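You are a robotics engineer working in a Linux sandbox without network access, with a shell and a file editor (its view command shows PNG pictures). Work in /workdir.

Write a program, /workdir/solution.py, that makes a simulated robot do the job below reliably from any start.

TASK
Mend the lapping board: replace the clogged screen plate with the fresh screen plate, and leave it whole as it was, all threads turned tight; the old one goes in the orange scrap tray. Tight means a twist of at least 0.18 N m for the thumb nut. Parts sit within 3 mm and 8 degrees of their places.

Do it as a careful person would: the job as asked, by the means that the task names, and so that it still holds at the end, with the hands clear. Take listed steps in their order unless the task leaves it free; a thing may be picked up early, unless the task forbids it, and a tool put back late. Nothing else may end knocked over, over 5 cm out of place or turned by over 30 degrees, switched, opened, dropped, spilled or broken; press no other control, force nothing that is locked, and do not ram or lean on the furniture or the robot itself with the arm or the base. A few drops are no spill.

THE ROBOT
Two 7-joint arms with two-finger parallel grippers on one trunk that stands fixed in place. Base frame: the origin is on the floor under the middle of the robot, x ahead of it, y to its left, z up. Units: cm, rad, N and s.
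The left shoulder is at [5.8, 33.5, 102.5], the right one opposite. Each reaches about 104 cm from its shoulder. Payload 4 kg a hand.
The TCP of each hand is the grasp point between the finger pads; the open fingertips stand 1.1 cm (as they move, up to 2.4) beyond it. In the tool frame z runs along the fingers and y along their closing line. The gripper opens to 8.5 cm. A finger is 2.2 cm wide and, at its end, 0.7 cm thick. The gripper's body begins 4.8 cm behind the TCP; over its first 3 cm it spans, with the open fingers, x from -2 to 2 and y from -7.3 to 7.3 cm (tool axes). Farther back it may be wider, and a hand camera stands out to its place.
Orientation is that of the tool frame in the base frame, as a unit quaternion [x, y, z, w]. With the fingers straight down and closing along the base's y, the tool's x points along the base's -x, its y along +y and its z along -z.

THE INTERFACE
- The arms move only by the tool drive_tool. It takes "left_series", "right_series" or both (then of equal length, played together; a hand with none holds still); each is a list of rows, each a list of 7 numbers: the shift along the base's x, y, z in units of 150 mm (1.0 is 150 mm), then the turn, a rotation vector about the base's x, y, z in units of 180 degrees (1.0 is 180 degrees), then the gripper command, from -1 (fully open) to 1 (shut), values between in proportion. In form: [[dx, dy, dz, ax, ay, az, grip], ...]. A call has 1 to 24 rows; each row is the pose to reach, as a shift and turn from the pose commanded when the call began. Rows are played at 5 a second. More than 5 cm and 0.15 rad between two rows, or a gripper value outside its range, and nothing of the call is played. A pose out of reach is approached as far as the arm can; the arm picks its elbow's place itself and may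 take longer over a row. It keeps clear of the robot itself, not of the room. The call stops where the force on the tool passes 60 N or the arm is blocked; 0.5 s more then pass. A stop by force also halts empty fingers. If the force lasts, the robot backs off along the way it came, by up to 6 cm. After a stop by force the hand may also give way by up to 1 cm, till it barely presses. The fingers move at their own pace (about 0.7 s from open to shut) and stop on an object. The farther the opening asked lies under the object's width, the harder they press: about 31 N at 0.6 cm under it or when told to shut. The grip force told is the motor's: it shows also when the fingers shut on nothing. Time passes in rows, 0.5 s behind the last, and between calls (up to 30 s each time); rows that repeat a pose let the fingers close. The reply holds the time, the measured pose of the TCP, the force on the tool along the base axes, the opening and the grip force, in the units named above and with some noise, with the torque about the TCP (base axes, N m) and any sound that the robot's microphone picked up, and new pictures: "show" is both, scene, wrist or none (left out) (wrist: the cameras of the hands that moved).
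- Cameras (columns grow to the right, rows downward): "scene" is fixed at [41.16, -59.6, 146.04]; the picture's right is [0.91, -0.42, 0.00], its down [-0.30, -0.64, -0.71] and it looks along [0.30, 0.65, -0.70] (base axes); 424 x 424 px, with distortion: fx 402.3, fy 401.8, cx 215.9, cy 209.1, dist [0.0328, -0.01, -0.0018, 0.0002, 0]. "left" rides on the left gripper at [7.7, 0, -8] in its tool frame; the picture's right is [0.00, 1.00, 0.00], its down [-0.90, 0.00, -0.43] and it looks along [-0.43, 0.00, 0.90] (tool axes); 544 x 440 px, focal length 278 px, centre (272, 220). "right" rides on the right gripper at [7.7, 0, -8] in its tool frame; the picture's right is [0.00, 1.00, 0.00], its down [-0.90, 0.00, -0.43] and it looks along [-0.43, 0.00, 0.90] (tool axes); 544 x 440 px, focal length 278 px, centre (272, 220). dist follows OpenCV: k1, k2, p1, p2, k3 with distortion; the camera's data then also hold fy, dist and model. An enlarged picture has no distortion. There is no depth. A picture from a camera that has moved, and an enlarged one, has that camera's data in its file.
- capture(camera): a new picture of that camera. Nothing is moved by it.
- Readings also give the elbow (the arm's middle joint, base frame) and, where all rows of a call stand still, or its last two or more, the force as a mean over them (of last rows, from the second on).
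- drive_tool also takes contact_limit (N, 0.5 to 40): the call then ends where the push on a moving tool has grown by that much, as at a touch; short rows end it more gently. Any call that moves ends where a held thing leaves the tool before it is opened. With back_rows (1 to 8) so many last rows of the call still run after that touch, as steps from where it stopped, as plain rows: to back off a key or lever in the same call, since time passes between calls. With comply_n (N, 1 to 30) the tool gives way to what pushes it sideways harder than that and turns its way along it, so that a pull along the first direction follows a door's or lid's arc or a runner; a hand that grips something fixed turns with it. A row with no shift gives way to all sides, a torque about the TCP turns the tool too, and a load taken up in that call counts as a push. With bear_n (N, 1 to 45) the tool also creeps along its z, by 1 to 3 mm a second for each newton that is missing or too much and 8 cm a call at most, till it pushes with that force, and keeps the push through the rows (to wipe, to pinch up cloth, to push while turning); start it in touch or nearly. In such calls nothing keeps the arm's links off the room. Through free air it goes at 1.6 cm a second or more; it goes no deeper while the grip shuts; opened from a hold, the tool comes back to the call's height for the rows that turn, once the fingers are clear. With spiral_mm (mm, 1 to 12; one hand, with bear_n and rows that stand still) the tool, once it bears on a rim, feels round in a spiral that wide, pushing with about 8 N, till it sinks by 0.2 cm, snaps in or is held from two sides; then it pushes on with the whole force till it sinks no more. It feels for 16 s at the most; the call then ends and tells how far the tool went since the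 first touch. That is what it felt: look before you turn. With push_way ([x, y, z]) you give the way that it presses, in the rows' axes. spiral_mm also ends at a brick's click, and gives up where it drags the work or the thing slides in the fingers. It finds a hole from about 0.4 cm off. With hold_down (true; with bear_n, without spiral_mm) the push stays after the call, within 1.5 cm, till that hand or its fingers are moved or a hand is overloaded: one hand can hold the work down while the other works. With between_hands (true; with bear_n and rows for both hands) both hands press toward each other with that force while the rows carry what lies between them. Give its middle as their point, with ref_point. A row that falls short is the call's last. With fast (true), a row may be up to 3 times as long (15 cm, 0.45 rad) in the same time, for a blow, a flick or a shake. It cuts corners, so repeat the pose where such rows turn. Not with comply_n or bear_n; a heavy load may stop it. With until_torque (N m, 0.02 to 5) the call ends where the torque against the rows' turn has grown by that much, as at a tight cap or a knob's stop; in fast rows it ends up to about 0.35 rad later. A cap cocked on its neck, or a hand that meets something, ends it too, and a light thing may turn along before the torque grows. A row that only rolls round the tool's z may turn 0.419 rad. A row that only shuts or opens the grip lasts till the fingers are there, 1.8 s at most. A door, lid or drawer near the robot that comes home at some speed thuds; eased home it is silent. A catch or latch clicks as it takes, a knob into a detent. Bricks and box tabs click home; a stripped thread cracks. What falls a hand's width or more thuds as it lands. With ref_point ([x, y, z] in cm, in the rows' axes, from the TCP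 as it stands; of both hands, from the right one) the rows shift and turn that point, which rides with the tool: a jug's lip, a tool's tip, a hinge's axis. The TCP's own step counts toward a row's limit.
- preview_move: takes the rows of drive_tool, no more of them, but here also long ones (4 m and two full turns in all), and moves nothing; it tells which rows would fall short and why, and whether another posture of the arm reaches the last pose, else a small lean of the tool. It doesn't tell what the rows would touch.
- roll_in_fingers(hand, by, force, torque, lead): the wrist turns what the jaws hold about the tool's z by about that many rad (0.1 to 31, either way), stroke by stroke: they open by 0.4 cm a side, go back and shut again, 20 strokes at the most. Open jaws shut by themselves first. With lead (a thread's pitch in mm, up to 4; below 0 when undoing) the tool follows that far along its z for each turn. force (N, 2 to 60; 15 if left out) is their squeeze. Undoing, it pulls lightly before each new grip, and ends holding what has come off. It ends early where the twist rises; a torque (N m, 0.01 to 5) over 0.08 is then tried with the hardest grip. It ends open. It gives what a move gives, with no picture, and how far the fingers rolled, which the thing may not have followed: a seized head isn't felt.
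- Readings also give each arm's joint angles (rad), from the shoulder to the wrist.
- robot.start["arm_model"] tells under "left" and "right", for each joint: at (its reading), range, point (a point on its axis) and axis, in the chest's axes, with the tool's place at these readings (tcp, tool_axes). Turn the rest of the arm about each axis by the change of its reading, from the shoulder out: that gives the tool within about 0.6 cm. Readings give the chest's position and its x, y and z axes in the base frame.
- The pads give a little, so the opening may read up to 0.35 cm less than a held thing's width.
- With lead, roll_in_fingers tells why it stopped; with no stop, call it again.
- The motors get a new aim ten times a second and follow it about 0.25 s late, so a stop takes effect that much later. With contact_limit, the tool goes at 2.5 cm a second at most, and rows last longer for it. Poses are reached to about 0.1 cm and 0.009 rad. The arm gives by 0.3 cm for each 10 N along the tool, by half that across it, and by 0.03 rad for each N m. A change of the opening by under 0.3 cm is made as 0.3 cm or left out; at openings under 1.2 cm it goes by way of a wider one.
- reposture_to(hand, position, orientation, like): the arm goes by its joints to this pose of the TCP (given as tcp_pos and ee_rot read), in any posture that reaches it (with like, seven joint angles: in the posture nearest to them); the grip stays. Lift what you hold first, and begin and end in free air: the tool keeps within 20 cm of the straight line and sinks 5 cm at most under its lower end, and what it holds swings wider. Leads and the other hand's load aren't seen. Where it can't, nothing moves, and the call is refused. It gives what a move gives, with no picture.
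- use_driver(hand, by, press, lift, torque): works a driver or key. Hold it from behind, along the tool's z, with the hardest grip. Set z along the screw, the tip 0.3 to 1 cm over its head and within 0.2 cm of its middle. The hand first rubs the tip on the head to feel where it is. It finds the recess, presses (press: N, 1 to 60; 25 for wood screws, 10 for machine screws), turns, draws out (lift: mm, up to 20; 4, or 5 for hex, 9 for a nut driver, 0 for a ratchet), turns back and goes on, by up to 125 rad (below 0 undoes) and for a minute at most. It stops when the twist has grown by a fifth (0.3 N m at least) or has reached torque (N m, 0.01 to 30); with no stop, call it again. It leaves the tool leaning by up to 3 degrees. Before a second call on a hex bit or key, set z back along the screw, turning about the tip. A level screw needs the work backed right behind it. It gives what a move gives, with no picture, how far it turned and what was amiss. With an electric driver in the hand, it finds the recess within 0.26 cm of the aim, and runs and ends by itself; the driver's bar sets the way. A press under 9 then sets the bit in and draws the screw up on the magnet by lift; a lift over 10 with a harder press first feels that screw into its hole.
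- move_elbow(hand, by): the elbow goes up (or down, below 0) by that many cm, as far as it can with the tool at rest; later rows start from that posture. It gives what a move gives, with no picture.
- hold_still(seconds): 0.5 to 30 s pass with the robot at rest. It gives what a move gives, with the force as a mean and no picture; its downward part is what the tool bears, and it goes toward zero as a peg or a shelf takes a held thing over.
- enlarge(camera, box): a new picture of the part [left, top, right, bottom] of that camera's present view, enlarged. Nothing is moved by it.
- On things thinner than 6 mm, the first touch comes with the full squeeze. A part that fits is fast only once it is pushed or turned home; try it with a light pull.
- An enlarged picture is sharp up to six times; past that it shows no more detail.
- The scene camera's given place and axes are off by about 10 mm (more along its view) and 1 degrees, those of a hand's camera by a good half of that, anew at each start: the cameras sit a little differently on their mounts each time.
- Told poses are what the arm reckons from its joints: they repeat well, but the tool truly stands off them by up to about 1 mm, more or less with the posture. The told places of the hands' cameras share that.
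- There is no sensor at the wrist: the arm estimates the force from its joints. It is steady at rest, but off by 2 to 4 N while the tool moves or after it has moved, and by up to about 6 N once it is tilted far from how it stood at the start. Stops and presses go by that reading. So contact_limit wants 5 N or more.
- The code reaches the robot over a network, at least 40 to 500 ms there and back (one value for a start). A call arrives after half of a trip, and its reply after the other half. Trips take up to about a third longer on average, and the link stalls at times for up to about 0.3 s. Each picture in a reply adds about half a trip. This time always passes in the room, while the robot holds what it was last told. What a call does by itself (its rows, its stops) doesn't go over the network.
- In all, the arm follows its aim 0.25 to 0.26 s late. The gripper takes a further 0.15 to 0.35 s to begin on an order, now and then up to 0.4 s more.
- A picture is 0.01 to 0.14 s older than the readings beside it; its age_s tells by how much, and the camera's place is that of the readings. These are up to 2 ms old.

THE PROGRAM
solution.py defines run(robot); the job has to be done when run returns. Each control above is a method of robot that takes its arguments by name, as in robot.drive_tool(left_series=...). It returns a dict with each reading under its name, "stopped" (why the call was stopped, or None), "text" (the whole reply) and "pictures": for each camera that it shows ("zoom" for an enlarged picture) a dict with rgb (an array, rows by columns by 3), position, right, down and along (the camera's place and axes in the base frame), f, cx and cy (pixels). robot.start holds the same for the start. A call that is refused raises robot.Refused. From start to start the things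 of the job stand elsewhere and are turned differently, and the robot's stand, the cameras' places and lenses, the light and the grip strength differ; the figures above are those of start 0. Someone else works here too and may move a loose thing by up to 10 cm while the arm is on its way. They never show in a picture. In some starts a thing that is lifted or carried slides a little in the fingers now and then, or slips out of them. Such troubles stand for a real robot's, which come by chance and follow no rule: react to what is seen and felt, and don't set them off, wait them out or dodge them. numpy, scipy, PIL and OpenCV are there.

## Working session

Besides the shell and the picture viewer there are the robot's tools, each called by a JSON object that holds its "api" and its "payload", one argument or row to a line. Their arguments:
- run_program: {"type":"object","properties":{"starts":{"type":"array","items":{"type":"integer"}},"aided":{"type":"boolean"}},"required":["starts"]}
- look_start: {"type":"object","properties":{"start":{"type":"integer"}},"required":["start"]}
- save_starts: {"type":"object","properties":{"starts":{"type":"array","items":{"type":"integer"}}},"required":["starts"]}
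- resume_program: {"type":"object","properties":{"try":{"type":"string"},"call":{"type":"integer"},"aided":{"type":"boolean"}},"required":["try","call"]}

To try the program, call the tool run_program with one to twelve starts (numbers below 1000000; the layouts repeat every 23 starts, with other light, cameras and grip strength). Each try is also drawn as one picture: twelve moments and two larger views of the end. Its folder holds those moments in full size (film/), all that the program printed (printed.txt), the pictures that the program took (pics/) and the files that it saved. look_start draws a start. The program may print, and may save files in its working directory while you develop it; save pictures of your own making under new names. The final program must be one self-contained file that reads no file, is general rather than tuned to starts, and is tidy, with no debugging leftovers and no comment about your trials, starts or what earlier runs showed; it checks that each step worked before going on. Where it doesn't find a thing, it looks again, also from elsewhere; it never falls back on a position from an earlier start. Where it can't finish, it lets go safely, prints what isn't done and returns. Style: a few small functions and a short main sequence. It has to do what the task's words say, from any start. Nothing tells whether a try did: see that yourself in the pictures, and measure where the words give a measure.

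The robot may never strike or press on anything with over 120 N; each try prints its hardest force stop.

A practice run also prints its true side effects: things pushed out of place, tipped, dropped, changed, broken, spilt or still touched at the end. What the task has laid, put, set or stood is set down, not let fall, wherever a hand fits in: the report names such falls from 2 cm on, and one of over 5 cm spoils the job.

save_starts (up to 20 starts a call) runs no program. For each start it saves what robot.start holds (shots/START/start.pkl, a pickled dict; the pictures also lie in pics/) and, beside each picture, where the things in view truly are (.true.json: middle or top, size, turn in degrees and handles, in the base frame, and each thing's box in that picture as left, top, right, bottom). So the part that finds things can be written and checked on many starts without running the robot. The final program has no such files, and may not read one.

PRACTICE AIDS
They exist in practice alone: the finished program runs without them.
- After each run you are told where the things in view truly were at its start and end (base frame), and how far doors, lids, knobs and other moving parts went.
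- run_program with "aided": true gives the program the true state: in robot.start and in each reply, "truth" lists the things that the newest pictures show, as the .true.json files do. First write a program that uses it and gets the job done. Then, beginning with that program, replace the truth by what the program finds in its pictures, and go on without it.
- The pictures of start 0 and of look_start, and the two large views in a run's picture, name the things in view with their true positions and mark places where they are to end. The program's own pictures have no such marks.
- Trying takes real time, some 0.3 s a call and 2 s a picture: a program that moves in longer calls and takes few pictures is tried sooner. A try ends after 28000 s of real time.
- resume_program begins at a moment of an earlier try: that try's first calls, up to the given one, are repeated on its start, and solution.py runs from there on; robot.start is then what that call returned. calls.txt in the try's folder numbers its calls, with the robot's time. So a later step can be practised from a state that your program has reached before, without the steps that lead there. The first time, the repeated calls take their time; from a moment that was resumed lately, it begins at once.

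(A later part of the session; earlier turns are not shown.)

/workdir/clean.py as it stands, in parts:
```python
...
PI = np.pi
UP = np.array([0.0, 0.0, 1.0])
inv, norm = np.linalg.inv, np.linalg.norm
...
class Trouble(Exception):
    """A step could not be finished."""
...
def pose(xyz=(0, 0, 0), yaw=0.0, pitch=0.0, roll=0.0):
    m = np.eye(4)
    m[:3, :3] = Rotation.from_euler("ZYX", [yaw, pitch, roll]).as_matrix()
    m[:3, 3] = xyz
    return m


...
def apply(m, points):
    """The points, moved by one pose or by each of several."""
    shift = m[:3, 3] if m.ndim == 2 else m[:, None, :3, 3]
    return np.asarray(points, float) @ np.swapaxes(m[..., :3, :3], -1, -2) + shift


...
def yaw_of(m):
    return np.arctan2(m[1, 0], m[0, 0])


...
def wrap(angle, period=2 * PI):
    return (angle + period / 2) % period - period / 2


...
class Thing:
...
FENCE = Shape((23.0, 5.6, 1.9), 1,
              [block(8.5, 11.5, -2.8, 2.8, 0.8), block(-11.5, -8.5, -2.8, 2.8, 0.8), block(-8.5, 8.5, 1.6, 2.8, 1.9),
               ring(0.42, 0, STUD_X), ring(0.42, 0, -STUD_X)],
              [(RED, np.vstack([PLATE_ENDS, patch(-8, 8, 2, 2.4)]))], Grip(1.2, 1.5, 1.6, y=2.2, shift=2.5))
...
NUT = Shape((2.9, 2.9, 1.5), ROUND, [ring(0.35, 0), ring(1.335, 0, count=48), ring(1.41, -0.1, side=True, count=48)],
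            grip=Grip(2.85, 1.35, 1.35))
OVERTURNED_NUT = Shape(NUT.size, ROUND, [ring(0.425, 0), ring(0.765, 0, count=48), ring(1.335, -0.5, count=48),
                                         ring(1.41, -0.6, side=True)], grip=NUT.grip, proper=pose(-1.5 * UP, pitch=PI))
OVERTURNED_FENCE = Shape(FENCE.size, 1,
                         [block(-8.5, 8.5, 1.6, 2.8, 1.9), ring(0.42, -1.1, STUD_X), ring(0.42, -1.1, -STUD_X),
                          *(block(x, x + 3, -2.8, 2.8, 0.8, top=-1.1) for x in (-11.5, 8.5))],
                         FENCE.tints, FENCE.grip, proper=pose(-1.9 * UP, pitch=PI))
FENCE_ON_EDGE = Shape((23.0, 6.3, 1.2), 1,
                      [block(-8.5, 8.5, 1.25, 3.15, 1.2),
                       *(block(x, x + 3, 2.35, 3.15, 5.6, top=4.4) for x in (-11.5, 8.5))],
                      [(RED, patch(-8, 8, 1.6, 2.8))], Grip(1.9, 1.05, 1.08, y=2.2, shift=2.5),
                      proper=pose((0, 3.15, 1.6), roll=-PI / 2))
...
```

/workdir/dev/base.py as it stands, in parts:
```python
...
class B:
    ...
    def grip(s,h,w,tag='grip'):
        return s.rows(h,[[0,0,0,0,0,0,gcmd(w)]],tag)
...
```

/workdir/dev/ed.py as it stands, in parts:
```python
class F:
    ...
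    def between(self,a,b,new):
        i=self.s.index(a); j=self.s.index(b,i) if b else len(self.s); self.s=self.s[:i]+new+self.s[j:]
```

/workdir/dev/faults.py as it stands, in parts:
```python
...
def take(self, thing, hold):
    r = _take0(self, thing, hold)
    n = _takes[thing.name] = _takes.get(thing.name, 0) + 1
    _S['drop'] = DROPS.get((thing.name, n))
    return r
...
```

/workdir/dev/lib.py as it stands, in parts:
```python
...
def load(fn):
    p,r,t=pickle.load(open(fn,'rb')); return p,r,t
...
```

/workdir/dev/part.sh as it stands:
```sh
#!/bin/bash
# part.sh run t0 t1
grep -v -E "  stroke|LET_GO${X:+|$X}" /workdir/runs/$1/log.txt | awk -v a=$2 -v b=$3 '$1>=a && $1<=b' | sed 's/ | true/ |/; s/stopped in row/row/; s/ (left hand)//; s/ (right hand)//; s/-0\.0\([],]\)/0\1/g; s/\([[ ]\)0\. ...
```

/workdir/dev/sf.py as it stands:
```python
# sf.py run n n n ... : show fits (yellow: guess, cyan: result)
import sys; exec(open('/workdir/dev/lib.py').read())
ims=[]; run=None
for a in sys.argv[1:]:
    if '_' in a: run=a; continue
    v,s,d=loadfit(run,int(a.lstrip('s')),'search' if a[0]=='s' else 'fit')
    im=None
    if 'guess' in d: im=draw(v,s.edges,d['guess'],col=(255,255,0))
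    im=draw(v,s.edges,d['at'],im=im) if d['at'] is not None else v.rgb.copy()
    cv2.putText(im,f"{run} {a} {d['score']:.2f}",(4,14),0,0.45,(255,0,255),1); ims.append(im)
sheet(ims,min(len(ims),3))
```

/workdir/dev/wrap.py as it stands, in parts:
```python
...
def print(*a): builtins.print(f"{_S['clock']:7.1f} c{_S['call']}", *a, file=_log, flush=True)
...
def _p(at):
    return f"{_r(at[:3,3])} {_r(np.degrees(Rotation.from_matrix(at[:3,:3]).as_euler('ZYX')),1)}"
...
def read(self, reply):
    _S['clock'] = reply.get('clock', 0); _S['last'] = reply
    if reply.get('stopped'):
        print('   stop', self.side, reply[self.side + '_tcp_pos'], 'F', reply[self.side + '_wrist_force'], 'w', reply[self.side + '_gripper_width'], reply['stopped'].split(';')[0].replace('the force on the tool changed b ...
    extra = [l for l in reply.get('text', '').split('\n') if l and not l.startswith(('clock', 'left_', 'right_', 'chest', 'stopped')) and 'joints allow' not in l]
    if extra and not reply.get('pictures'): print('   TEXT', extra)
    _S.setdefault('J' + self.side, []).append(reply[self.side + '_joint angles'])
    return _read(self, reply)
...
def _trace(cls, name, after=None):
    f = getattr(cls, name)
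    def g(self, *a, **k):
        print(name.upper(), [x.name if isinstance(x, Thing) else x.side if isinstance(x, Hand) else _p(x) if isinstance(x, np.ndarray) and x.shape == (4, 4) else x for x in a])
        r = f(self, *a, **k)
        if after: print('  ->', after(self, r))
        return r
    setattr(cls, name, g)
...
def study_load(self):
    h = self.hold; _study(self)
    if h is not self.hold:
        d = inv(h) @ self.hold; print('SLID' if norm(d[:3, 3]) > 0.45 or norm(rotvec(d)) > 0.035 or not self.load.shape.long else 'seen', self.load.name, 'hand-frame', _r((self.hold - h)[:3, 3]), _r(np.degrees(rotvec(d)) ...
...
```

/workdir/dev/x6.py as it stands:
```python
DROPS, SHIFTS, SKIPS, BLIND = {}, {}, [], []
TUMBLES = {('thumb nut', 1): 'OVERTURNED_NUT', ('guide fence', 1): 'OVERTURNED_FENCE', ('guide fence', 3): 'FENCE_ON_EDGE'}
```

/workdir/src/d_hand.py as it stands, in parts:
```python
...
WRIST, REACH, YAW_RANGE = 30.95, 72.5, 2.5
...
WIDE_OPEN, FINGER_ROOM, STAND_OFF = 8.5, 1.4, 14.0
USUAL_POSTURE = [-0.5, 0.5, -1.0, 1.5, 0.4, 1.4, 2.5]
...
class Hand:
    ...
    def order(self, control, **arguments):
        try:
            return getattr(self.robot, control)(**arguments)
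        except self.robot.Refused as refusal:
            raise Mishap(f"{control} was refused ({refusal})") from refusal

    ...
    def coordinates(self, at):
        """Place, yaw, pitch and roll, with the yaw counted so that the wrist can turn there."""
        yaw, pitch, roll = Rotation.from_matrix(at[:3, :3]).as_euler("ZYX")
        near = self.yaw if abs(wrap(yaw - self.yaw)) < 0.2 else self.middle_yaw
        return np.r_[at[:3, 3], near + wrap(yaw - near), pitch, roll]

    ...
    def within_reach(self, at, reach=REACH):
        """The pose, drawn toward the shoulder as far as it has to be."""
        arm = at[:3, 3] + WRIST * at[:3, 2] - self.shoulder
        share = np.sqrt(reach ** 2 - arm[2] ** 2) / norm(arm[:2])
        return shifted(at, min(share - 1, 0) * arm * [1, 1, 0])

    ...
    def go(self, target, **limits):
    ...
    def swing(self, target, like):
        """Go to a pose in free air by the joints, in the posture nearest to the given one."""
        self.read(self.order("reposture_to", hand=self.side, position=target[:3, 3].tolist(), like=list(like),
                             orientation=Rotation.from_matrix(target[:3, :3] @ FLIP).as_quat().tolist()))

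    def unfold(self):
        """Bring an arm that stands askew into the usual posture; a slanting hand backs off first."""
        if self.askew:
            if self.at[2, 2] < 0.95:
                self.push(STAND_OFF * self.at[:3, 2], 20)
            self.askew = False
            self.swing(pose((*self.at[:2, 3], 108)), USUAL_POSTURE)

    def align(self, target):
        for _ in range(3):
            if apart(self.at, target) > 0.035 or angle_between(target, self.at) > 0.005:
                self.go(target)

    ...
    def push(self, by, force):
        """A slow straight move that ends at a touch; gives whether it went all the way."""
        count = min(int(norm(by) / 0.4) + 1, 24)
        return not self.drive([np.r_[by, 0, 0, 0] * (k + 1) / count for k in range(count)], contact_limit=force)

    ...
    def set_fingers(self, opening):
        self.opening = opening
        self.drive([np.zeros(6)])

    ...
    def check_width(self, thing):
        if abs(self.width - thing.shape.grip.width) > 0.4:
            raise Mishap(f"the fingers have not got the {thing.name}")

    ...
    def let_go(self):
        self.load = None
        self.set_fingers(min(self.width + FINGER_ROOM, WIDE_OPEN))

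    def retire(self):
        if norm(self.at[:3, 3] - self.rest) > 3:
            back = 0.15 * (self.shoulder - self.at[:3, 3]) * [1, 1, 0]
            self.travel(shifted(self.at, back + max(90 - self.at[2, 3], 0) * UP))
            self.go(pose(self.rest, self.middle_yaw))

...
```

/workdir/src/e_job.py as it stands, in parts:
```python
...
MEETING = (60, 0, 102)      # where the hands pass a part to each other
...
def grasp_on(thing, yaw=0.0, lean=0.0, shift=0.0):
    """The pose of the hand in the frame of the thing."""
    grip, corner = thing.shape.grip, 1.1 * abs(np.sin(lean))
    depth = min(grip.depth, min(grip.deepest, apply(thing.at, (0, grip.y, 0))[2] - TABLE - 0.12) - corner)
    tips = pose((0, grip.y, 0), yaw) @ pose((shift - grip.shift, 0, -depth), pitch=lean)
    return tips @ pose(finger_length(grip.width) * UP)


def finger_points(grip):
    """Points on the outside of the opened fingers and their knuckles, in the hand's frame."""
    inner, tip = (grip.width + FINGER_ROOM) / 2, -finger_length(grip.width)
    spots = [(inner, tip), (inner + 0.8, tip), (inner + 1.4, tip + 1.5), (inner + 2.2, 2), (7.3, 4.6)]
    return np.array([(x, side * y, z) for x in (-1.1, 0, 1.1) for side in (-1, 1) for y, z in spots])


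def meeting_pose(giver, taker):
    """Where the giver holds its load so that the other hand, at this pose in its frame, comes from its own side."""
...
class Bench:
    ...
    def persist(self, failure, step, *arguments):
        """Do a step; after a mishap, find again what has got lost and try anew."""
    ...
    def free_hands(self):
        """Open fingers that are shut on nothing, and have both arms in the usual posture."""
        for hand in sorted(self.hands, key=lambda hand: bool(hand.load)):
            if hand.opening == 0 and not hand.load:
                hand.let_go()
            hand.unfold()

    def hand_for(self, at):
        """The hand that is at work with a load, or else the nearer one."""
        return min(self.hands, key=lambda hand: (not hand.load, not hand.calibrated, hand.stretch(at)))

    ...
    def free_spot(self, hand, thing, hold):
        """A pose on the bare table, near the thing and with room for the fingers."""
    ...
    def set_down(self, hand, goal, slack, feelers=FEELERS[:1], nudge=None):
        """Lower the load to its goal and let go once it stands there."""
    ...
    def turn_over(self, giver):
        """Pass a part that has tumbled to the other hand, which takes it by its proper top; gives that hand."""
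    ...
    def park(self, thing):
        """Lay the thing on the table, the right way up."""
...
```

```bash
cd /workdir; cat > /tmp/e3.py <<'E'
from ed import F
with F('src/d_hand.py') as r:
    r("WIDE_OPEN, FINGER_ROOM, STAND_OFF = 8.5, 1.4, 14.0\n", "WIDE_OPEN, FINGER_ROOM = 8.5, 1.4\n")
    r('''        self.askew = self.joints[1] < 0     # with its shoulder turned over, the arm can't reach across
''','')
    r.between('''    def swing(self''','''    def align(self''','''    def unfold(self):
        """With its shoulder turned over, the arm can't reach across; bring it into the usual posture."""
        if self.joints[1] < 0:
            place = [*map(float, self.at[:2, 3]), 108.0]
            self.read(self.order("reposture_to", hand=self.side, position=place, orientation=[0, 1, 0, 0],
                                 like=USUAL_POSTURE))

    def stand(self, at):
        """Stand upright at the place of this pose, with its yaw."""
        self.go(self.within_reach(pose(at[:3, 3], angles(at)[0])))

''')
    r("self.yaw = wound + wrap(yaw_of(self.at) - wound)", "self.yaw = wound + wrap(angles(self.at)[0] - wound)")
    r('''        """Place, yaw, pitch and roll, with the yaw counted so that the wrist can turn there."""
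        yaw, pitch, roll = Rotation.from_matrix(at[:3, :3]).as_euler("ZYX")
''','''        """Place, yaw, roll and lean, with the yaw counted so that the wrist can turn there."""
        yaw, roll, lean = angles(at)
''')
    r("near + wrap(yaw - near), pitch, roll]", "near + wrap(yaw - near), roll, lean]")
    r("path = [self.within_reach(pose(c[:3], *c[3:]), REACH + 0.8) for c in way]",
      "path = [self.within_reach(pose(c[:3], c[3], roll=c[4]) @ pose(pitch=c[5]), REACH + 0.8) for c in way]")
    r('''class Hand:''','''def angles(at):
    """Yaw, roll and lean of a hand; the lean is about the closing line of the fingers and may pass the level."""
    return Rotation.from_matrix(at[:3, :3]).as_euler("ZXY")


class Hand:''')
with F('src/e_job.py') as r:
    r("MEETING = (60, 0, 102)      # where the hands pass a part to each other\n", "MEETING, STAND_OFF = (64, 0, 100), pose(12 * UP)        # where the hands pass a part, and whence they come\n")
    r.between("def meeting_pose(", "class Bench:", '''def meeting_poses(giver, taker):
    """Poses for two hands to meet, each from its own side; the taker's is given in the frame of the giver."""
    y = np.sign(giver.shoulder[1]) * (UP - taker[:3, 2])
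    z = np.cross((1, 0, 0), y)
    level = np.eye(4)
    level[:3, :3] = [axis / norm(axis) for axis in (np.cross(y, z), y, z)]
    options = [pose(MEETING, pitch=pitch) @ level @ pose(-taker[:3, 3] / 2) for pitch in (-PI / 4, 3 * PI / 4)]
    at = max(options, key=lambda at: (at + at @ taker)[:3, 2] @ (-1, 0, 0.5))       # wrists high and near
    return at, at @ taker


def second_grasp(giver):
    """The grasp by its proper top for the giver's load: clear of the giver's fingers and easy on the wrist."""
    def merit(grasp):
        taker = giver.hold @ thing.shape.proper @ grasp
        room = cdist(apply(taker, finger_points(thing.kind.grip)), finger_points(thing.shape.grip)).min()
        return room + 0.1 * meeting_poses(giver, taker)[1][:3, 0] @ (-1, 0, 1)

    thing, ends = giver.load, 2 if giver.load.shape.long else 24
    righted = Thing(thing.name, thing.kind, at=pose(MEETING))
    return max((grasp_on(righted, 2 * PI * k / ends) for k in range(ends)), key=merit)


''')
    r('''                self.free_hands()
                for thing in self.things:''','''                if self.hand.opening == 0 and not self.hand.load:
                    self.hand.let_go()
                for thing in self.things:''')
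    r.between('''    def free_hands(self):''','''    def hand_for(self''','')
    r('''        shots = self.persist("the table''','''        for hand in self.hands:
            with suppress(Mishap):
                hand.unfold()
        shots = self.persist("the table''')
    r('''                self.free_hands()
                if hand.load:''','''                if hand.load:''')
    r("hand.coordinates(hand.at)[4]", "angles(hand.at)[2]")
    r.between('''    def turn_over(self''','''    def park(self''','''    def turn_over(self, giver):
        """Pass a part that has tumbled to the other hand, which takes it by its proper top; gives that hand."""
        thing, taker = giver.load, next(hand for hand in self.hands if hand is not giver)
        grasp, taker.opening = second_grasp(giver), thing.kind.grip.width + FINGER_ROOM
        meeting = meeting_poses(giver, giver.hold @ thing.shape.proper @ grasp)
        try:
            for hand, at in zip((giver, taker), meeting):
                hand.stand(at @ STAND_OFF)
                hand.go(at @ STAND_OFF)
            giver.go(meeting[0])
            giver.study_load()
            target = thing.at @ thing.shape.proper @ grasp
            taker.align(target @ pose(4 * UP))
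            taker.push((target - taker.at)[:3, 3], 12)
            taker.set_fingers(0)
            taker.check_width(Thing(thing.name, thing.kind))
            giver.let_go()
            self.hand, thing.shape = taker, thing.kind
            taker.take(thing, inv(grasp))
        finally:
            empty = giver if self.hand is taker else taker
            empty.let_go()
            empty.go(empty.at @ STAND_OFF)
            empty.stand(empty.at)
            empty.retire()
            self.hand.stand(self.hand.at)
        return taker

''')
with F('dev/wrap.py') as r:
    r("_trace(Hand, 'swing', lambda s, r: f\"{s.side} {_p(s.at)} {s.joints}\")", "_trace(Hand, 'stand', lambda s, r: f\"{s.side} {_p(s.at)} {s.joints}\")")
    r("_trace(Hand, 'let_go', lambda s, r: _p(s.at))", "_trace(Hand, 'let_go', lambda s, r: _p(s.at) + (f' {s.joints}' if s.at[2, 2] < 0.75 else ''))")
with F('dev/faults.py') as r:
    r('''        try:
            hand = self.turn_over(hand)
            self.set_down(hand, self.free_spot(hand, thing, hand.hold), 1.1)
        finally:
            thing.shape = thing.kind = kind; thing.lost = True
''','''        try:
            hand = self.turn_over(hand)
            self.set_down(hand, self.free_spot(hand, thing, hand.hold), 1.1)
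        except Mishap as m:
            raise Trouble(f'injection failed: {m}')
        thing.shape = thing.kind = kind; thing.lost = True
''')
E
PYTHONPATH=dev python3 /tmp/e3.py; cat dev/x6.py dev/faults.py > dev/x.py; dev/build.sh dev dev/x.py; grep -n "coordinates" src/*.py dev/wrap.py
cat > dev/t_meet.py <<'E'
import glob
for f in sorted(glob.glob('/workdir/src/[a-e]_*.py')): exec(compile(open(f).read(),f,'exec'))
class G: pass
for sign in (1,-1):
  for kind,lie in ((NUT,OVERTURNED_NUT),(FENCE,OVERTURNED_FENCE),(FENCE,FENCE_ON_EDGE)):
    for yaw in (0,PI):
      for lean in (0,0.6):
        t=Thing('x',kind); t.shape=lie; t.at=pose((60,0,76)); g=G(); g.shoulder=np.array([5.8,33.5*sign,102.5]); g.load=t; g.hold=inv(grasp_on(t,yaw,lean))
        gr=second_grasp(g); a,b=meeting_poses(g,g.hold@lie.proper@gr); out=[]
        for at,s in ((a,sign),(b,-sign)):
            w=(at@STAND_OFF@pose(WRIST*UP))[:3,3]; out.append(f"{np.round(np.degrees(angles(at))*[s,-s,1]).astype(int)} w{np.round(w).astype(int)} {norm(w-[5.8,33.5*s,102.5]):.0f} cam{np.round(-at[:3,0],1)}")
        if sign>0 or lean==0: print(sign,['nut','over','edge'][[OVERTURNED_NUT,OVERTURNED_FENCE,FENCE_ON_EDGE].index(lie)],int(yaw),lean,*out,sep=' | ')
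E
python3 dev/t_meet.py
```

```text
1340 clean.py
src/d_hand.py:56:    def coordinates(self, at):
src/d_hand.py:72:        return self.strain(at) + 0.2 * abs(self.coordinates(at)[3] - self.yaw)
src/d_hand.py:105:        start = self.coordinates(self.at)
src/d_hand.py:106:        change = self.coordinates(target) - start
dev/wrap.py:78:    print('   stroke', _r(self.coordinates(self.at)), 'w', self.width, 'F', L[self.side + '_wrist_force'], 'T', L[self.side + '_wrist_torque'], 'j7', L[self.side + '_joint angles'][6])
1 | nut | 0 | 0 | [ 90 -45  90] w[ 64  45 100] 59 cam[0.7 0.  0.7] | [-90 -45 -90] w[ 64 -45 100] 59 cam[ 0.7  0.  -0.7]
1 | nut | 0 | 0.6 | [ 90 -45 107] w[55 43 91] 51 cam[0.7 0.3 0.7] | [ -66  -42 -106] w[ 55 -43  91] 51 cam[ 0.7  0.  -0.7]
1 | nut | 3 | 0 | [-90  45 -90] w[ 64  45 100] 59 cam[-0.7 -0.  -0.7] | [-90 -45 -90] w[ 64 -45 100] 59 cam[ 0.7  0.  -0.7]
1 | nut | 3 | 0.6 | [ 90 -45 107] w[55 43 91] 51 cam[0.7 0.3 0.7] | [ -66  -42 -106] w[ 55 -43  91] 51 cam[ 0.7  0.  -0.7]
1 | over | 0 | 0 | [ 90 -45  90] w[ 66  45 102] 61 cam[0.7 0.  0.7] | [-90  45 -90] w[ 62 -45  98] 58 cam[-0.7  0.  -0.7]
1 | over | 0 | 0.6 | [ 90 -45 107] w[57 42 93] 53 cam[0.7 0.3 0.7] | [ -90   45 -107] w[ 53 -42  89] 50 cam[-0.7  0.3 -0.7]
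1 | over | 3 | 0 | [-90  45 -90] w[62 45 98] 58 cam[-0.7 -0.  -0.7] | [ 90 -45  90] w[ 66 -45 102] 61 cam[ 0.7 -0.   0.7]
1 | over | 3 | 0.6 | [ 90 -45 107] w[57 42 93] 53 cam[0.7 0.3 0.7] | [ -90   45 -107] w[ 53 -42  89] 50 cam[-0.7  0.3 -0.7]
1 | edge | 0 | 0 | [145 -30  55] w[ 44  32 123] 44 cam[ 0.7 -0.   0.7] | [-35  30 -55] w[ 41 -32 120] 39 cam[-0.7  0.  -0.7]
1 | edge | 0 | 0.6 | [145 -30  55] w[ 42  32 122] 41 cam[ 0.7 -0.   0.7] | [179 -54  31] w[ 43 -32 121] 41 cam[ 0.9 -0.4  0.3]
1 | edge | 3 | 0 | [-35  30 -55] w[ 41  32 120] 39 cam[-0.7  0.  -0.7] | [145 -30  55] w[ 44 -32 123] 44 cam[ 0.7 -0.   0.7]
1 | edge | 3 | 0.6 | [-35  30 -55] w[ 42  32 122] 41 cam[-0.7 -0.  -0.7] | [-54   1 -60] w[ 43 -32 121] 41 cam[-0.3 -0.4 -0.9]
-1 | nut | 0 | 0 | [ 90 -45  90] w[ 64 -45 100] 59 cam[ 0.7 -0.   0.7] | [-90 -45 -90] w[ 64  45 100] 59 cam[ 0.7  0.  -0.7]
-1 | nut | 3 | 0 | [-90  45 -90] w[ 64 -45 100] 59 cam[-0.7  0.  -0.7] | [-90 -45 -90] w[ 64  45 100] 59 cam[ 0.7  0.  -0.7]
-1 | over | 0 | 0 | [ 90 -45  90] w[ 66 -45 102] 61 cam[ 0.7 -0.   0.7] | [-90  45 -90] w[62 45 98] 58 cam[-0.7 -0.  -0.7]
-1 | over | 3 | 0 | [-90  45 -90] w[ 62 -45  98] 58 cam[-0.7  0.  -0.7] | [ 90 -45  90] w[ 66  45 102] 61 cam[0.7 0.  0.7]
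-1 | edge | 0 | 0 | [-35  30 -55] w[ 41 -32 120] 39 cam[-0.7 -0.  -0.7] | [145 -30  55] w[ 44  32 123] 44 cam[ 0.7 -0.   0.7]
-1 | edge | 3 | 0 | [145 -30  55] w[ 44 -32 123] 44 cam[ 0.7 -0.   0.7] | [-35  30 -55] w[ 41  32 120] 39 cam[-0.7  0.  -0.7]
```

```bash
cd /workdir; cat > /tmp/e4.py <<'E'
from ed import F
with F('src/a_geom.py') as r:
    r("from scipy.spatial.distance import cdist\n", "")
with F('src/e_job.py') as r:
    r('''        room = cdist(apply(taker, finger_points(thing.kind.grip)), finger_points(thing.shape.grip)).min()
        return room + 0.1 * meeting_poses(giver, taker)[1][:3, 0] @ (-1, 0, 1)
''','''        return norm(taker[:3, 3]) - abs(taker[1, 1]) + 0.1 * meeting_poses(giver, taker)[1][:3, 0] @ (-1, 0, 1)
''')
    r("clear of the giver's fingers and easy on the wrist", "away from its fingers or across them, easy on the wrist")
E
PYTHONPATH=dev python3 /tmp/e4.py; python3 dev/t_meet.py | head -12 | cut -c1-130;  cat dev/x6.py dev/faults.py > dev/x.py; dev/build.sh dev dev/x.py
```

```text
1 | nut | 0 | 0 | [ 90 -45  90] w[ 64  45 100] 59 cam[0.7 0.  0.7] | [-90 -45 -90] w[ 64 -45 100] 59 cam[ 0.7  0.  -0.7]
1 | nut | 0 | 0.6 | [ 90 -45 107] w[55 43 91] 51 cam[0.7 0.3 0.7] | [ -66  -42 -106] w[ 55 -43  91] 51 cam[ 0.7  0.  -0.7]
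1 | nut | 3 | 0 | [-90  45 -90] w[ 64  45 100] 59 cam[-0.7 -0.  -0.7] | [-90 -45 -90] w[ 64 -45 100] 59 cam[ 0.7  0.  -0.7]
1 | nut | 3 | 0.6 | [ 90 -45 107] w[55 43 91] 51 cam[0.7 0.3 0.7] | [ -66  -42 -106] w[ 55 -43  91] 51 cam[ 0.7  0.  -0.7]
1 | over | 0 | 0 | [ 90 -45  90] w[ 66  45 102] 61 cam[0.7 0.  0.7] | [-90  45 -90] w[ 62 -45  98] 58 cam[-0.7  0.  -0.7]
1 | over | 0 | 0.6 | [ 90 -45 107] w[57 42 93] 53 cam[0.7 0.3 0.7] | [ -90   45 -107] w[ 53 -42  89] 50 cam[-0.7  0.3 -0.7]
1 | over | 3 | 0 | [-90  45 -90] w[62 45 98] 58 cam[-0.7 -0.  -0.7] | [ 90 -45  90] w[ 66 -45 102] 61 cam[ 0.7 -0.   0.7]
1 | over | 3 | 0.6 | [ 90 -45 107] w[57 42 93] 53 cam[0.7 0.3 0.7] | [ -90   45 -107] w[ 53 -42  89] 50 cam[-0.7  0.3 -0.7]
1 | edge | 0 | 0 | [145 -30  55] w[ 44  32 123] 44 cam[ 0.7 -0.   0.7] | [-35  30 -55] w[ 41 -32 120] 39 cam[-0.7  0.  -0.7]
1 | edge | 0 | 0.6 | [145 -30  55] w[ 45  31 122] 44 cam[ 0.7 -0.   0.7] | [ -1  54 -31] w[ 40 -31 121] 39 cam[-0.9  0.4 -0.3]
1 | edge | 3 | 0 | [-35  30 -55] w[ 41  32 120] 39 cam[-0.7  0.  -0.7] | [145 -30  55] w[ 44 -32 123] 44 cam[ 0.7 -0.   0.7]
1 | edge | 3 | 0.6 | [-35  30 -55] w[ 42  31 119] 40 cam[-0.7 -0.  -0.7] | [126  -1  60] w[ 43 -31 124] 43 cam[0.3 0.4 0.9]
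1338 clean.py
```

{"api": "run_program", "payload": {
  "starts": [123],
  "aided": true
}}

```text
start 123: the program ran to its end; ended at 2281 s after 936 calls; force stops 0; side effects: none; picture: runs/029_start123/film.png
truly, at the start (base frame, cm): lapping board middle [58.8, 6.4, 77.5], turned -94.0 degrees; fresh screen plate middle [63.9, 25.3, 75.6], turned -3.0 degrees; guide fence middle [58.8, 6.4, 78.0], turned -94.0 degrees; screen clamp middle [59.5, 16.4, 77.6], turned -94.0 degrees; nylon collar middle [59.5, 16.4, 79.4], turned -94.0 degrees; screen clamp middle [58.1, -3.6, 77.6], turned -94.0 degrees; nylon collar middle [58.1, -3.6, 79.4], turned -94.0 degrees; thumb nut middle [59.5, 16.4, 80.5], turned -94.0 degrees; thumb nut middle [58.1, -3.6, 80.5], turned -94.0 degrees; clogged screen plate middle [58.8, 6.4, 76.6], turned -94.0 degrees; orange scrap tray top [69.5, -20.0, 74.4], turned -90.0 degrees; wax band pattern middle [64.9, -38.7, 76.3], turned -90.0 degrees; plate rest middle [63.9, 25.3, 74.6], turned -93.0 degrees; scrap tray middle [69.5, -20.0, 75.4], turned -90.0 degrees; wax band pattern middle [64.9, -42.9, 76.3], turned -90.0 degrees; wax signet pattern middle [69.5, -38.7, 76.4], turned -90.0 degrees
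truly, at the end (base frame, cm): lapping board middle [58.8, 6.4, 77.5], turned -94.0 degrees; fresh screen plate middle [58.8, 6.3, 76.6], turned -94.0 degrees; guide fence middle [58.8, 6.4, 78.0], turned -94.0 degrees; screen clamp middle [59.5, 16.4, 77.6], turned -93.0 degrees; nylon collar middle [59.5, 16.4, 79.4], turned -92.0 degrees; screen clamp middle [58.1, -3.7, 77.6], turned -93.0 degrees; nylon collar middle [58.1, -3.6, 79.4], turned -93.0 degrees; thumb nut middle [59.5, 16.4, 80.5], turned 28.0 degrees; thumb nut middle [58.0, -3.6, 80.5], turned -28.0 degrees; clogged screen plate middle [69.7, -20.0, 74.8], turned 180.0 degrees; orange scrap tray top [69.5, -20.0, 74.4], turned -90.0 degrees; wax band pattern middle [64.9, -38.7, 76.3], turned -90.0 degrees; wax signet pattern middle [69.5, -38.7, 76.4], turned -90.0 degrees; plate rest middle [64.0, 25.4, 74.6], turned -93.0 degrees; pattern block middle [69.5, -45.0, 74.8], turned -90.0 degrees; wax bezel pattern middle [74.1, -38.7, 76.6], turned -90.0 degrees
```

```bash
cd /workdir; grep -E "NOTE|Trying|TURN_OVER|TEXT|deep|LOOK_FOR|SLID|STAND|-> .*\[.*\] \[.*\] \[|OVERTURNED|ON_EDGE|stop .* (9|10)[0-9]\.[0-9]*\] F" runs/029_start123/log.txt | grep -v -E "fingers rolled|search|STAND" | sed 's/ | true/ |/; s/stopped in row/row/; s/ (left hand)//; s/ (right hand)//; s/, /,/g' | cut -c1-175
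```

```text
  204.3 c63 NOTE fault: tumbling thumb nut OVERTURNED_NUT
  204.3 c63 TURN_OVER ['right']
  214.6 c65   -> right [63.94,-13.76,100.06] [90.2,-0.1,-0.1] [0.182,0.81,-0.374,0.826,0.267,1.541,-2.021]
  223.4 c67   -> left [63.99,13.69,99.94] [-89.9,0.3,0.0] [0.463,0.792,0.37,0.84,-0.255,1.545,-1.763]
  242.0 c76   -> [63.99,-1.69,100.02] [-0.2,-44.8,90.3] [-0.428,1.302,-0.956,1.314,-0.836,0.984,-1.754]
  242.0 c77   fit15 OVERTURNED_NUT 0.64 [64.03,0.69,100.02] [-179.8,44.5,89.7] d=[-0.01,0.0,-0.06] [0.0,0.3,0.0] | [64.1,0.0,100.0] yaw 116.0 tilt 90
  244.1 c78   -> [64.0,-1.7,100.02] [-0.2,-44.8,90.3] [-0.428,1.302,-0.956,1.314,-0.836,0.984,-1.754]
  250.5 c80   -> right [64.01,-13.71,99.97] [90.3,0.3,0.0] [0.183,0.817,-0.379,0.815,0.278,1.55,-2.023]
  261.2 c83   -> left [64.02,1.71,100.05] [-90.3,0.0,0.2] [0.6,0.983,0.524,0.457,-0.435,1.751,-1.939]
  265.7 c85   fit16 OVERTURNED_NUT 0.68 [52.53,-12.01,83.71] [75.1,0.1,0.1] d=[-0.01,-0.01,-0.05] [-0.0,0.1,0.0] | [52.5,-12.0,83.0] yaw 30.0 tilt 180
  279.3 c91 Trying again: injected tumble.
  279.3 c91 LOOK_FOR ['thumb nut']
  295.4 c100   deep43 NUT 0.58 [52.47,-12.1,74.93] [16.6,0.0,0.0] 4.4s | [52.5,-12.0,74.7] yaw 30.0 tilt 180
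  295.4 c100   deep69 OVERTURNED_NUT 0.49 [52.46,-12.03,75.18] [16.6,0.0,0.0] 4.2s 
  581.8 c213 NOTE fault: tumbling guide fence OVERTURNED_FENCE
  581.8 c213 TURN_OVER ['left']
  584.2 c214   -> left [65.74,13.89,101.74] [89.8,0.0,0.3] [0.429,0.855,0.405,0.66,-0.304,1.67,1.388]
  592.9 c216   -> right [62.25,-13.78,98.21] [90.3,-0.0,0.2] [0.168,0.771,-0.38,0.96,0.264,1.452,-2.046]
  610.6 c225   -> [65.69,1.83,101.75] [-179.9,45.0,90.0] [-0.103,1.073,-0.211,1.257,-1.435,1.445,1.527]
  610.6 c226   fit93 OVERTURNED_FENCE 0.74 [62.28,-1.09,101.55] [178.8,45.4,-90.6] d=[0.02,-0.05,-0.08] [0.0,1.1,0.6] | [62.3,-0.1,101.5] yaw 0.0 tilt 90
  612.8 c227   -> [65.69,1.83,101.74] [-179.9,45.0,90.0] [-0.103,1.073,-0.211,1.257,-1.435,1.445,1.527]
  619.1 c229   -> left [65.68,13.81,101.79] [90.0,-0.2,0.0] [0.438,0.848,0.415,0.672,-0.305,1.662,1.388]
  628.8 c232   -> right [62.06,-2.01,98.22] [89.4,-0.1,-0.1] [0.429,0.901,-0.241,0.672,0.187,1.581,-2.162]
  636.9 c235   fit94 OVERTURNED_FENCE 0.85 [56.58,-40.97,83.78] [90.0,-1.4,-0.2] d=[-0.05,0.0,-0.43] [0.0,-1.4,0.3] | [56.6,-41.0,83.1] yaw -90.0 tilt 180
  650.8 c241 Trying again: injected tumble.
  650.8 c241 LOOK_FOR ['guide fence']
  665.0 c246   fit95 OVERTURNED_FENCE 0.76 [56.39,-41.16,75.79] [90.0,0.0,0.0] d=[-0.3,0.08,-0.61] [0.0,0.0,-0.2] | [56.5,-41.0,74.9] yaw -90.0 tilt 180
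  667.7 c248   deep121 FENCE 0.63 [55.98,-41.15,74.68] [89.9,0.0,0.0] 6.9s | [56.5,-41.0,74.9] yaw -90.0 tilt 180
  667.7 c248   deep147 FENCE 0.54 [52.74,-41.0,73.52] [-90.0,-0.6,68.5] 6.6s | [56.5,-41.0,74.9] yaw -90.0 tilt 180
  667.7 c248   deep173 OVERTURNED_FENCE 0.68 [56.37,-41.15,75.75] [89.9,0.0,0.0] 8.4s 
  667.7 c248   deep199 OVERTURNED_FENCE 0.43 [51.84,-41.23,75.38] [-90.2,0.0,0.0] 7.4s 
  667.7 c248   deep225 FENCE_ON_EDGE 0.68 [55.52,-41.17,75.63] [90.9,3.2,-33.0] 6.1s 
  667.7 c248   deep251 FENCE_ON_EDGE 0.63 [51.62,-41.28,73.96] [-90.2,0.0,0.0] 5.8s 
  702.5 c250   fit252 FENCE_ON_EDGE 0.59 [56.03,-40.87,75.94] [89.9,2.5,-33.1] d=[0.28,-0.61,-0.0] [0.0,-0.0,-1.2] | [56.5,-41.0,74.9] yaw -90.0 tilt 180
  715.7 c256 Trying again: the fingers have not got the guide fence.
  727.8 c261   fit253 FENCE_ON_EDGE 0.48 [55.78,-40.91,75.79] [91.2,3.4,-33.0] d=[-0.03,0.29,0.0] [0.0,-0.0,1.5] | [56.4,-41.0,74.9] yaw -89.0 tilt 180
  740.1 c266 Trying again: the fingers met something above the guide fence.
  749.9 c270   fit254 FENCE_ON_EDGE 0.48 [56.08,-40.98,75.98] [90.4,2.8,-33.0] d=[-0.09,-0.35,0.0] [0.0,-0.0,-1.0] | [56.4,-41.0,74.9] yaw -89.0 tilt 180
  763.3 c276 Trying again: the fingers met something above the guide fence.
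  763.3 c276 LOOK_FOR ['guide fence']
  778.2 c281   fit255 OVERTURNED_FENCE 0.76 [56.37,-41.08,75.76] [91.3,0.0,0.0] d=[-0.29,0.19,-0.64] [0.0,0.0,1.0] | [56.4,-41.0,74.9] yaw -89.0 tilt 180
  781.0 c283   deep281 FENCE 0.63 [55.95,-41.09,74.65] [91.2,0.0,0.0] 8.5s | [56.4,-41.0,74.9] yaw -89.0 tilt 180
  781.0 c283   deep307 FENCE 0.55 [52.73,-40.93,73.54] [-88.7,-0.3,68.6] 7.8s | [56.4,-41.0,74.9] yaw -89.0 tilt 180
  781.0 c283   deep333 OVERTURNED_FENCE 0.68 [56.35,-41.08,75.72] [91.3,0.0,0.0] 9.3s 
  781.0 c283   deep359 OVERTURNED_FENCE 0.46 [51.66,-41.39,74.93] [-88.8,0.0,0.0] 7.3s 
  781.0 c283   deep385 FENCE_ON_EDGE 0.66 [55.65,-41.26,76.12] [92.4,3.3,-34.0] 5.9s 
  781.0 c283   deep411 FENCE_ON_EDGE 0.58 [51.65,-41.29,74.08] [-88.8,0.0,0.0] 5.9s 
  815.2 c285   fit412 OVERTURNED_FENCE 0.75 [56.31,-40.93,75.72] [91.4,0.0,0.0] d=[0.15,0.03,0.0] [0.0,0.0,0.1] | [56.4,-41.0,74.9] yaw -89.0 tilt 180
  828.5 c291 Trying again: the fingers have not got the guide fence.
  839.8 c296   fit413 OVERTURNED_FENCE 0.12 [55.0,-41.6,75.72] [89.2,0.0,0.0] d=[-0.64,1.33,0.0] [0.0,0.0,-2.2] | [53.4,-49.9,74.9] yaw -88.0 tilt 180
  839.8 c296 Trying again: the guide fence was not where it was expected.
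  839.8 c296 LOOK_FOR ['guide fence']
  853.3 c300   fit414 OVERTURNED_FENCE 0.75 [53.32,-50.0,75.78] [92.4,0.0,0.0] d=[-0.33,0.33,-0.62] [0.0,0.0,-0.3] | [53.4,-49.9,74.9] yaw -88.0 tilt 180
  856.1 c302   deep440 FENCE 0.58 [53.16,-49.9,75.22] [93.7,3.6,1.1] 7.8s | [53.4,-49.9,74.9] yaw -88.0 tilt 180
  856.1 c302   deep466 FENCE 0.48 [48.81,-50.77,75.33] [-87.5,0.0,0.0] 8.1s | [53.4,-49.9,74.9] yaw -88.0 tilt 180
  856.1 c302   deep492 OVERTURNED_FENCE 0.70 [53.31,-49.98,75.73] [92.4,0.0,0.0] 8.4s 
  856.1 c302   deep518 OVERTURNED_FENCE 0.46 [48.88,-50.16,75.64] [-87.6,0.0,0.0] 7.7s 
  856.1 c302   deep544 FENCE_ON_EDGE 0.51 [53.09,-49.92,74.58] [93.5,4.5,-7.8] 7.0s 
  856.1 c302   deep570 FENCE_ON_EDGE 0.59 [49.4,-50.04,74.53] [-87.4,-0.6,37.4] 7.2s 
  891.3 c304   fit571 OVERTURNED_FENCE 0.70 [53.46,-49.85,75.73] [92.6,0.0,0.0] d=[0.12,-0.15,0.0] [0.0,0.0,0.2] | [53.4,-49.9,74.9] yaw -88.0 tilt 180
  903.1 c310   fit572 OVERTURNED_FENCE 0.82 [53.48,-49.9,75.67] [92.5,-1.2,-0.2] d=[-0.05,0.02,-0.07] [-0.0,-1.2,-0.0] | [53.5,-49.9,75.0] yaw -88.0 tilt 180
  906.9 c311 Trying again: the guide fence has left the fingers.
  908.4 c312 LOOK_FOR ['guide fence']
  922.8 c317   fit573 OVERTURNED_FENCE 0.75 [54.38,-49.73,75.78] [88.7,0.0,0.0] d=[-0.35,0.18,-0.62] [0.0,0.0,1.0] | [54.5,-49.6,74.9] yaw -92.0 tilt 180
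  925.5 c319   deep599 FENCE 0.63 [54.0,-49.71,74.7] [88.7,0.0,0.0] 8.4s | [54.5,-49.6,74.9] yaw -92.0 tilt 180
  925.5 c319   deep625 FENCE 0.47 [49.72,-50.4,75.08] [-91.4,0.0,0.0] 8.1s | [54.5,-49.6,74.9] yaw -92.0 tilt 180
  925.5 c319   deep651 OVERTURNED_FENCE 0.68 [54.37,-49.71,75.74] [88.7,0.0,0.0] 8.6s 
  925.5 c319   deep677 OVERTURNED_FENCE 0.47 [49.75,-49.72,75.14] [-91.4,0.0,0.0] 7.3s 
  925.5 c319   deep703 FENCE_ON_EDGE 0.56 [54.16,-49.69,74.61] [89.4,2.7,-6.9] 5.9s 
  925.5 c319   deep729 FENCE_ON_EDGE 0.62 [49.99,-49.75,73.5] [-89.9,-4.3,34.5] 7.2s 
  959.5 c321   fit730 OVERTURNED_FENCE 0.78 [54.36,-49.57,75.74] [88.8,0.0,0.0] d=[0.14,0.01,0.0] [0.0,0.0,0.1] | [54.5,-49.6,74.9] yaw -92.0 tilt 180
  971.5 c327   fit731 OVERTURNED_FENCE 0.85 [54.36,-49.53,75.67] [88.9,0.6,-0.1] d=[0.04,-0.01,-0.08] [0.0,0.5,0.1] | [54.4,-49.6,75.0] yaw -91.0 tilt 180
  977.5 c328 TURN_OVER ['right']
  985.4 c330   -> right [65.74,-13.81,101.82] [-89.8,0.0,-0.2] [0.061,0.988,-1.044,0.632,0.826,1.77,0.965]
  994.1 c332   -> left [62.2,13.75,98.26] [-90.1,0.1,-0.2] [0.724,0.871,1.016,0.993,-0.705,1.588,-1.501]
 1000.4 c335   fit732 OVERTURNED_FENCE 0.81 [62.46,-0.6,101.5] [177.6,45.6,-92.1] d=[0.08,0.0,-0.41] [-0.0,1.8,0.4] | [62.5,-0.2,101.5] yaw 1.0 tilt 90
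 1012.2 c341   -> [65.82,-1.85,101.77] [-179.9,45.2,-90.3] [-0.489,1.621,-1.59,1.22,0.051,0.845,0.789]
 1014.6 c343   -> [65.82,-1.85,101.77] [-179.9,45.2,-90.3] [-0.489,1.621,-1.59,1.22,0.051,0.845,0.789]
 1021.5 c345   -> right [65.87,-13.86,101.66] [-89.7,0.1,0.2] [0.052,0.995,-1.075,0.637,0.852,1.768,0.96]
 1031.9 c348   -> left [62.35,2.29,98.22] [-90.0,0.2,0.2] [0.695,0.923,0.653,0.691,-0.501,1.63,-1.866]
 1040.1 c351 SLID guide fence hand-frame [0.01,0.06,-0.56] [-0.0,-3.0,0.5]
 1083.8 c373 SLID screen clamp hand-frame [-0.17,0.03,-0.18] [0.0,-1.6,-0.3]
 1363.1 c513 NOTE fault: tumbling guide fence FENCE_ON_EDGE
 1363.1 c513 TURN_OVER ['left']
 1368.2 c514   -> left [59.79,9.8,107.83] [144.8,-0.2,0.1] [0.504,0.716,0.283,0.719,-0.187,1.728,0.298]
 1379.0 c517   -> right [56.17,-9.83,104.25] [35.3,-0.2,-0.2] [0.298,0.62,-0.276,1.026,0.161,1.511,-3.061]
 1396.9 c526   -> [65.84,1.07,101.58] [-179.4,45.8,45.5] [0.075,0.572,-0.216,1.761,-1.684,0.52,1.587]
 1396.9 c527   fit779 FENCE_ON_EDGE 0.82 [65.92,-1.9,98.1] [1.6,-46.3,44.2] d=[0.12,0.0,-0.31] [-0.0,-0.3,0.0] | [63.9,-1.8,99.9] yaw 1.0 tilt 62
 1399.3 c528   -> [65.84,1.07,101.56] [-179.5,45.7,45.4] [0.075,0.572,-0.216,1.761,-1.684,0.52,1.587]
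 1404.7 c530   -> left [59.61,9.78,107.58] [144.6,0.1,0.2] [0.497,0.703,0.251,0.749,-0.166,1.703,0.291]
 1413.4 c533   -> right [62.23,-1.72,97.98] [36.6,0.3,-0.4] [0.586,0.901,0.257,0.668,-0.194,1.59,-2.93]
 1416.6 c535   fit780 FENCE_ON_EDGE 0.87 [71.02,0.08,83.13] [97.5,-0.2,0.1] d=[0.09,0.01,-0.34] [-0.0,0.3,0.3] | [68.9,-0.2,85.0] yaw 97.0 tilt 90
 1432.2 c542 Trying again: injected tumble.
 1432.2 c542 LOOK_FOR ['guide fence']
 1452.3 c549   fit781 FENCE_ON_EDGE 0.62 [66.76,-0.63,75.05] [-82.6,0.0,0.0] d=[-0.06,-0.11,-0.65] [0.0,0.0,-0.8] | [68.9,-0.3,76.8] yaw 97.0 tilt 90
 1454.8 c551   deep807 FENCE 0.29 [67.1,-0.55,74.9] [-82.4,0.0,0.0] 6.8s | [68.9,-0.3,76.8] yaw 97.0 tilt 90
 1454.8 c551   deep833 FENCE 0.26 [71.47,0.02,74.92] [97.5,0.0,0.0] 6.3s | [68.9,-0.3,76.8] yaw 97.0 tilt 90
 1454.8 c551   deep859 OVERTURNED_FENCE 0.28 [67.14,-0.81,74.84] [-82.5,0.0,0.0] 7.0s 
 1454.8 c551   deep885 OVERTURNED_FENCE 0.25 [71.45,0.14,74.77] [97.5,0.0,0.0] 6.2s 
 1454.8 c551   deep911 FENCE_ON_EDGE 0.69 [66.75,-0.6,75.14] [-82.6,-0.5,-3.0] 5.5s 
 1454.8 c551   deep937 FENCE_ON_EDGE 0.82 [71.1,-0.06,75.03] [97.4,0.0,0.0] 4.8s 
 1490.4 c553   fit938 FENCE_ON_EDGE 0.84 [71.14,0.1,75.03] [97.6,0.0,0.0] d=[0.15,-0.05,0.0] [0.0,0.0,0.2] | [68.9,-0.3,76.8] yaw 97.0 tilt 90
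 1500.5 c558   fit939 FENCE_ON_EDGE 0.80 [71.12,0.11,74.78] [97.4,-2.1,0.2] d=[0.02,-0.0,-0.24] [-0.0,-2.1,0.1] | [69.0,-0.3,76.8] yaw 97.0 tilt 90
 1506.7 c559 TURN_OVER ['left']
 1509.4 c560   -> left [56.22,9.76,104.26] [-35.3,-0.2,0.2] [0.766,0.654,0.712,1.049,-0.408,1.564,-2.691]
 1516.0 c562   -> right [59.76,-9.79,107.74] [-144.6,-0.2,-0.2] [0.291,0.737,-0.332,0.707,0.22,1.726,0.11]
 1521.3 c565   fit940 FENCE_ON_EDGE 0.83 [65.87,1.61,97.99] [178.3,43.0,44.0] d=[0.02,-0.01,-0.41] [0.0,-2.4,0.4] | [63.8,1.6,100.3] yaw -180.0 tilt 60
 1521.3 c565 SLID guide fence hand-frame [-0.02,0.01,-0.41] [0.0,-2.4,0.4]
 1533.1 c571   -> [62.12,1.33,98.27] [0.1,-45.3,-45.2] [0.506,0.572,0.387,1.927,-1.923,0.836,-1.45]
 1535.6 c573   -> [62.13,1.34,98.26] [0.1,-45.3,-45.2] [0.506,0.572,0.387,1.927,-1.923,0.836,-1.45]
 1541.0 c575   -> left [56.13,9.89,104.22] [-35.5,-0.1,-0.1] [0.78,0.658,0.749,1.059,-0.433,1.566,-2.667]
 1553.9 c579   -> right [64.18,-2.61,101.39] [-146.8,0.2,0.3] [0.482,0.97,0.002,0.403,0.003,1.765,0.099]
 1926.7 c732 Trying again: the thumb nut found nothing to stand on.
 1944.6 c745 Trying again: the thumb nut found nothing to stand on.
 2005.4 c779 Trying again: the thumb nut found nothing to stand on.
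 2031.2 c795 LOOK_FOR ['nylon collar']
 2039.7 c801   deep1029 COLLAR 0.74 [58.04,-3.54,79.7] [0.0,0.0,0.0] 9.2s | [58.1,-3.5,79.4] yaw -93.0 tilt 0
 2084.8 c821 Trying again: the thumb nut found nothing to stand on.
 2096.8 c829 Trying again: the thumb nut found nothing to stand on.
 2154.6 c861 Trying again: the thumb nut found nothing to stand on.
 2172.2 c873 Trying again: the thumb nut found nothing to stand on.
 2189.7 c885 Trying again: the thumb nut found nothing to stand on.
 2249.5 c918 Trying again: the thumb nut found nothing to stand on.
 2267.4 c930 Trying again: the thumb nut found nothing to stand on.
 2273.8 c933 Trying again: the thumb nut would not come up.
```

```bash
cd /workdir; W=150 dev/part.sh 029_start123 2249 2290 | tail -12; python3 dev/sf.py 029_start123 68 69 172 173 936 937; grep -l "FENCE\*" runs/*/log.txt | tr '\n' ' '
```

```text
 2253.5 c922   fit1059 STUD 0.83 [58.04,-3.58,81.0] [-3.6,0,0] d=[-0.04,0.04,0] [0,0,0] 
 2256.6 c924   fit1060 NUT 0.50 [58.04,-3.47,83.29] [-33.8,-1.0,0] d=[0.01,0.05,-0.48] [0,-1.0,0] | [58.0,-3.5,83.0] yaw -29.0 tilt 180
 2266.3 c929    stop right [58.03,-3.6,82.29] F [0.7,-0.6,1.0] w 2.89 row 8: contact
 2267.4 c930 Trying again: the thumb nut found nothing to stand on.
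 2267.4 c930 MOUNT ['thumb nut']
 2272.3 c932    stop right [57.99,-3.6,82.26] F [1.4,1.3,0.3] w 2.89 row 7: contact
 2273.8 c933   -> [57.99,-3.6,82.26] [-153.3,0,0.1]
 2273.8 c933 Trying again: the thumb nut would not come up.
 2273.8 c933 Not finished: a thumb nut is not on the board. Not on the board: thumb nut.
 2280.4 c936 joints left [-0.52,0.15,-1.19,0.39,-1.92,0.52,-2.69] [0.93,1.25,1.26,2.09,1.06,1.78,2.64]
 2280.4 c936 joints right [-1.29,0.15,-1.6,0.4,-1.17,-0.22,-3.06] [1.01,1.62,1.19,2.04,1.39,1.77,2.5]
 2280.4 c936 END cpu 326
runs/021_start71/log.txt runs/022_start100/log.txt runs/022_start103/log.txt runs/022_start97/log.txt runs/023_start129/log.txt runs/024_start129/log.txt runs/025_start139/log.txt 
```

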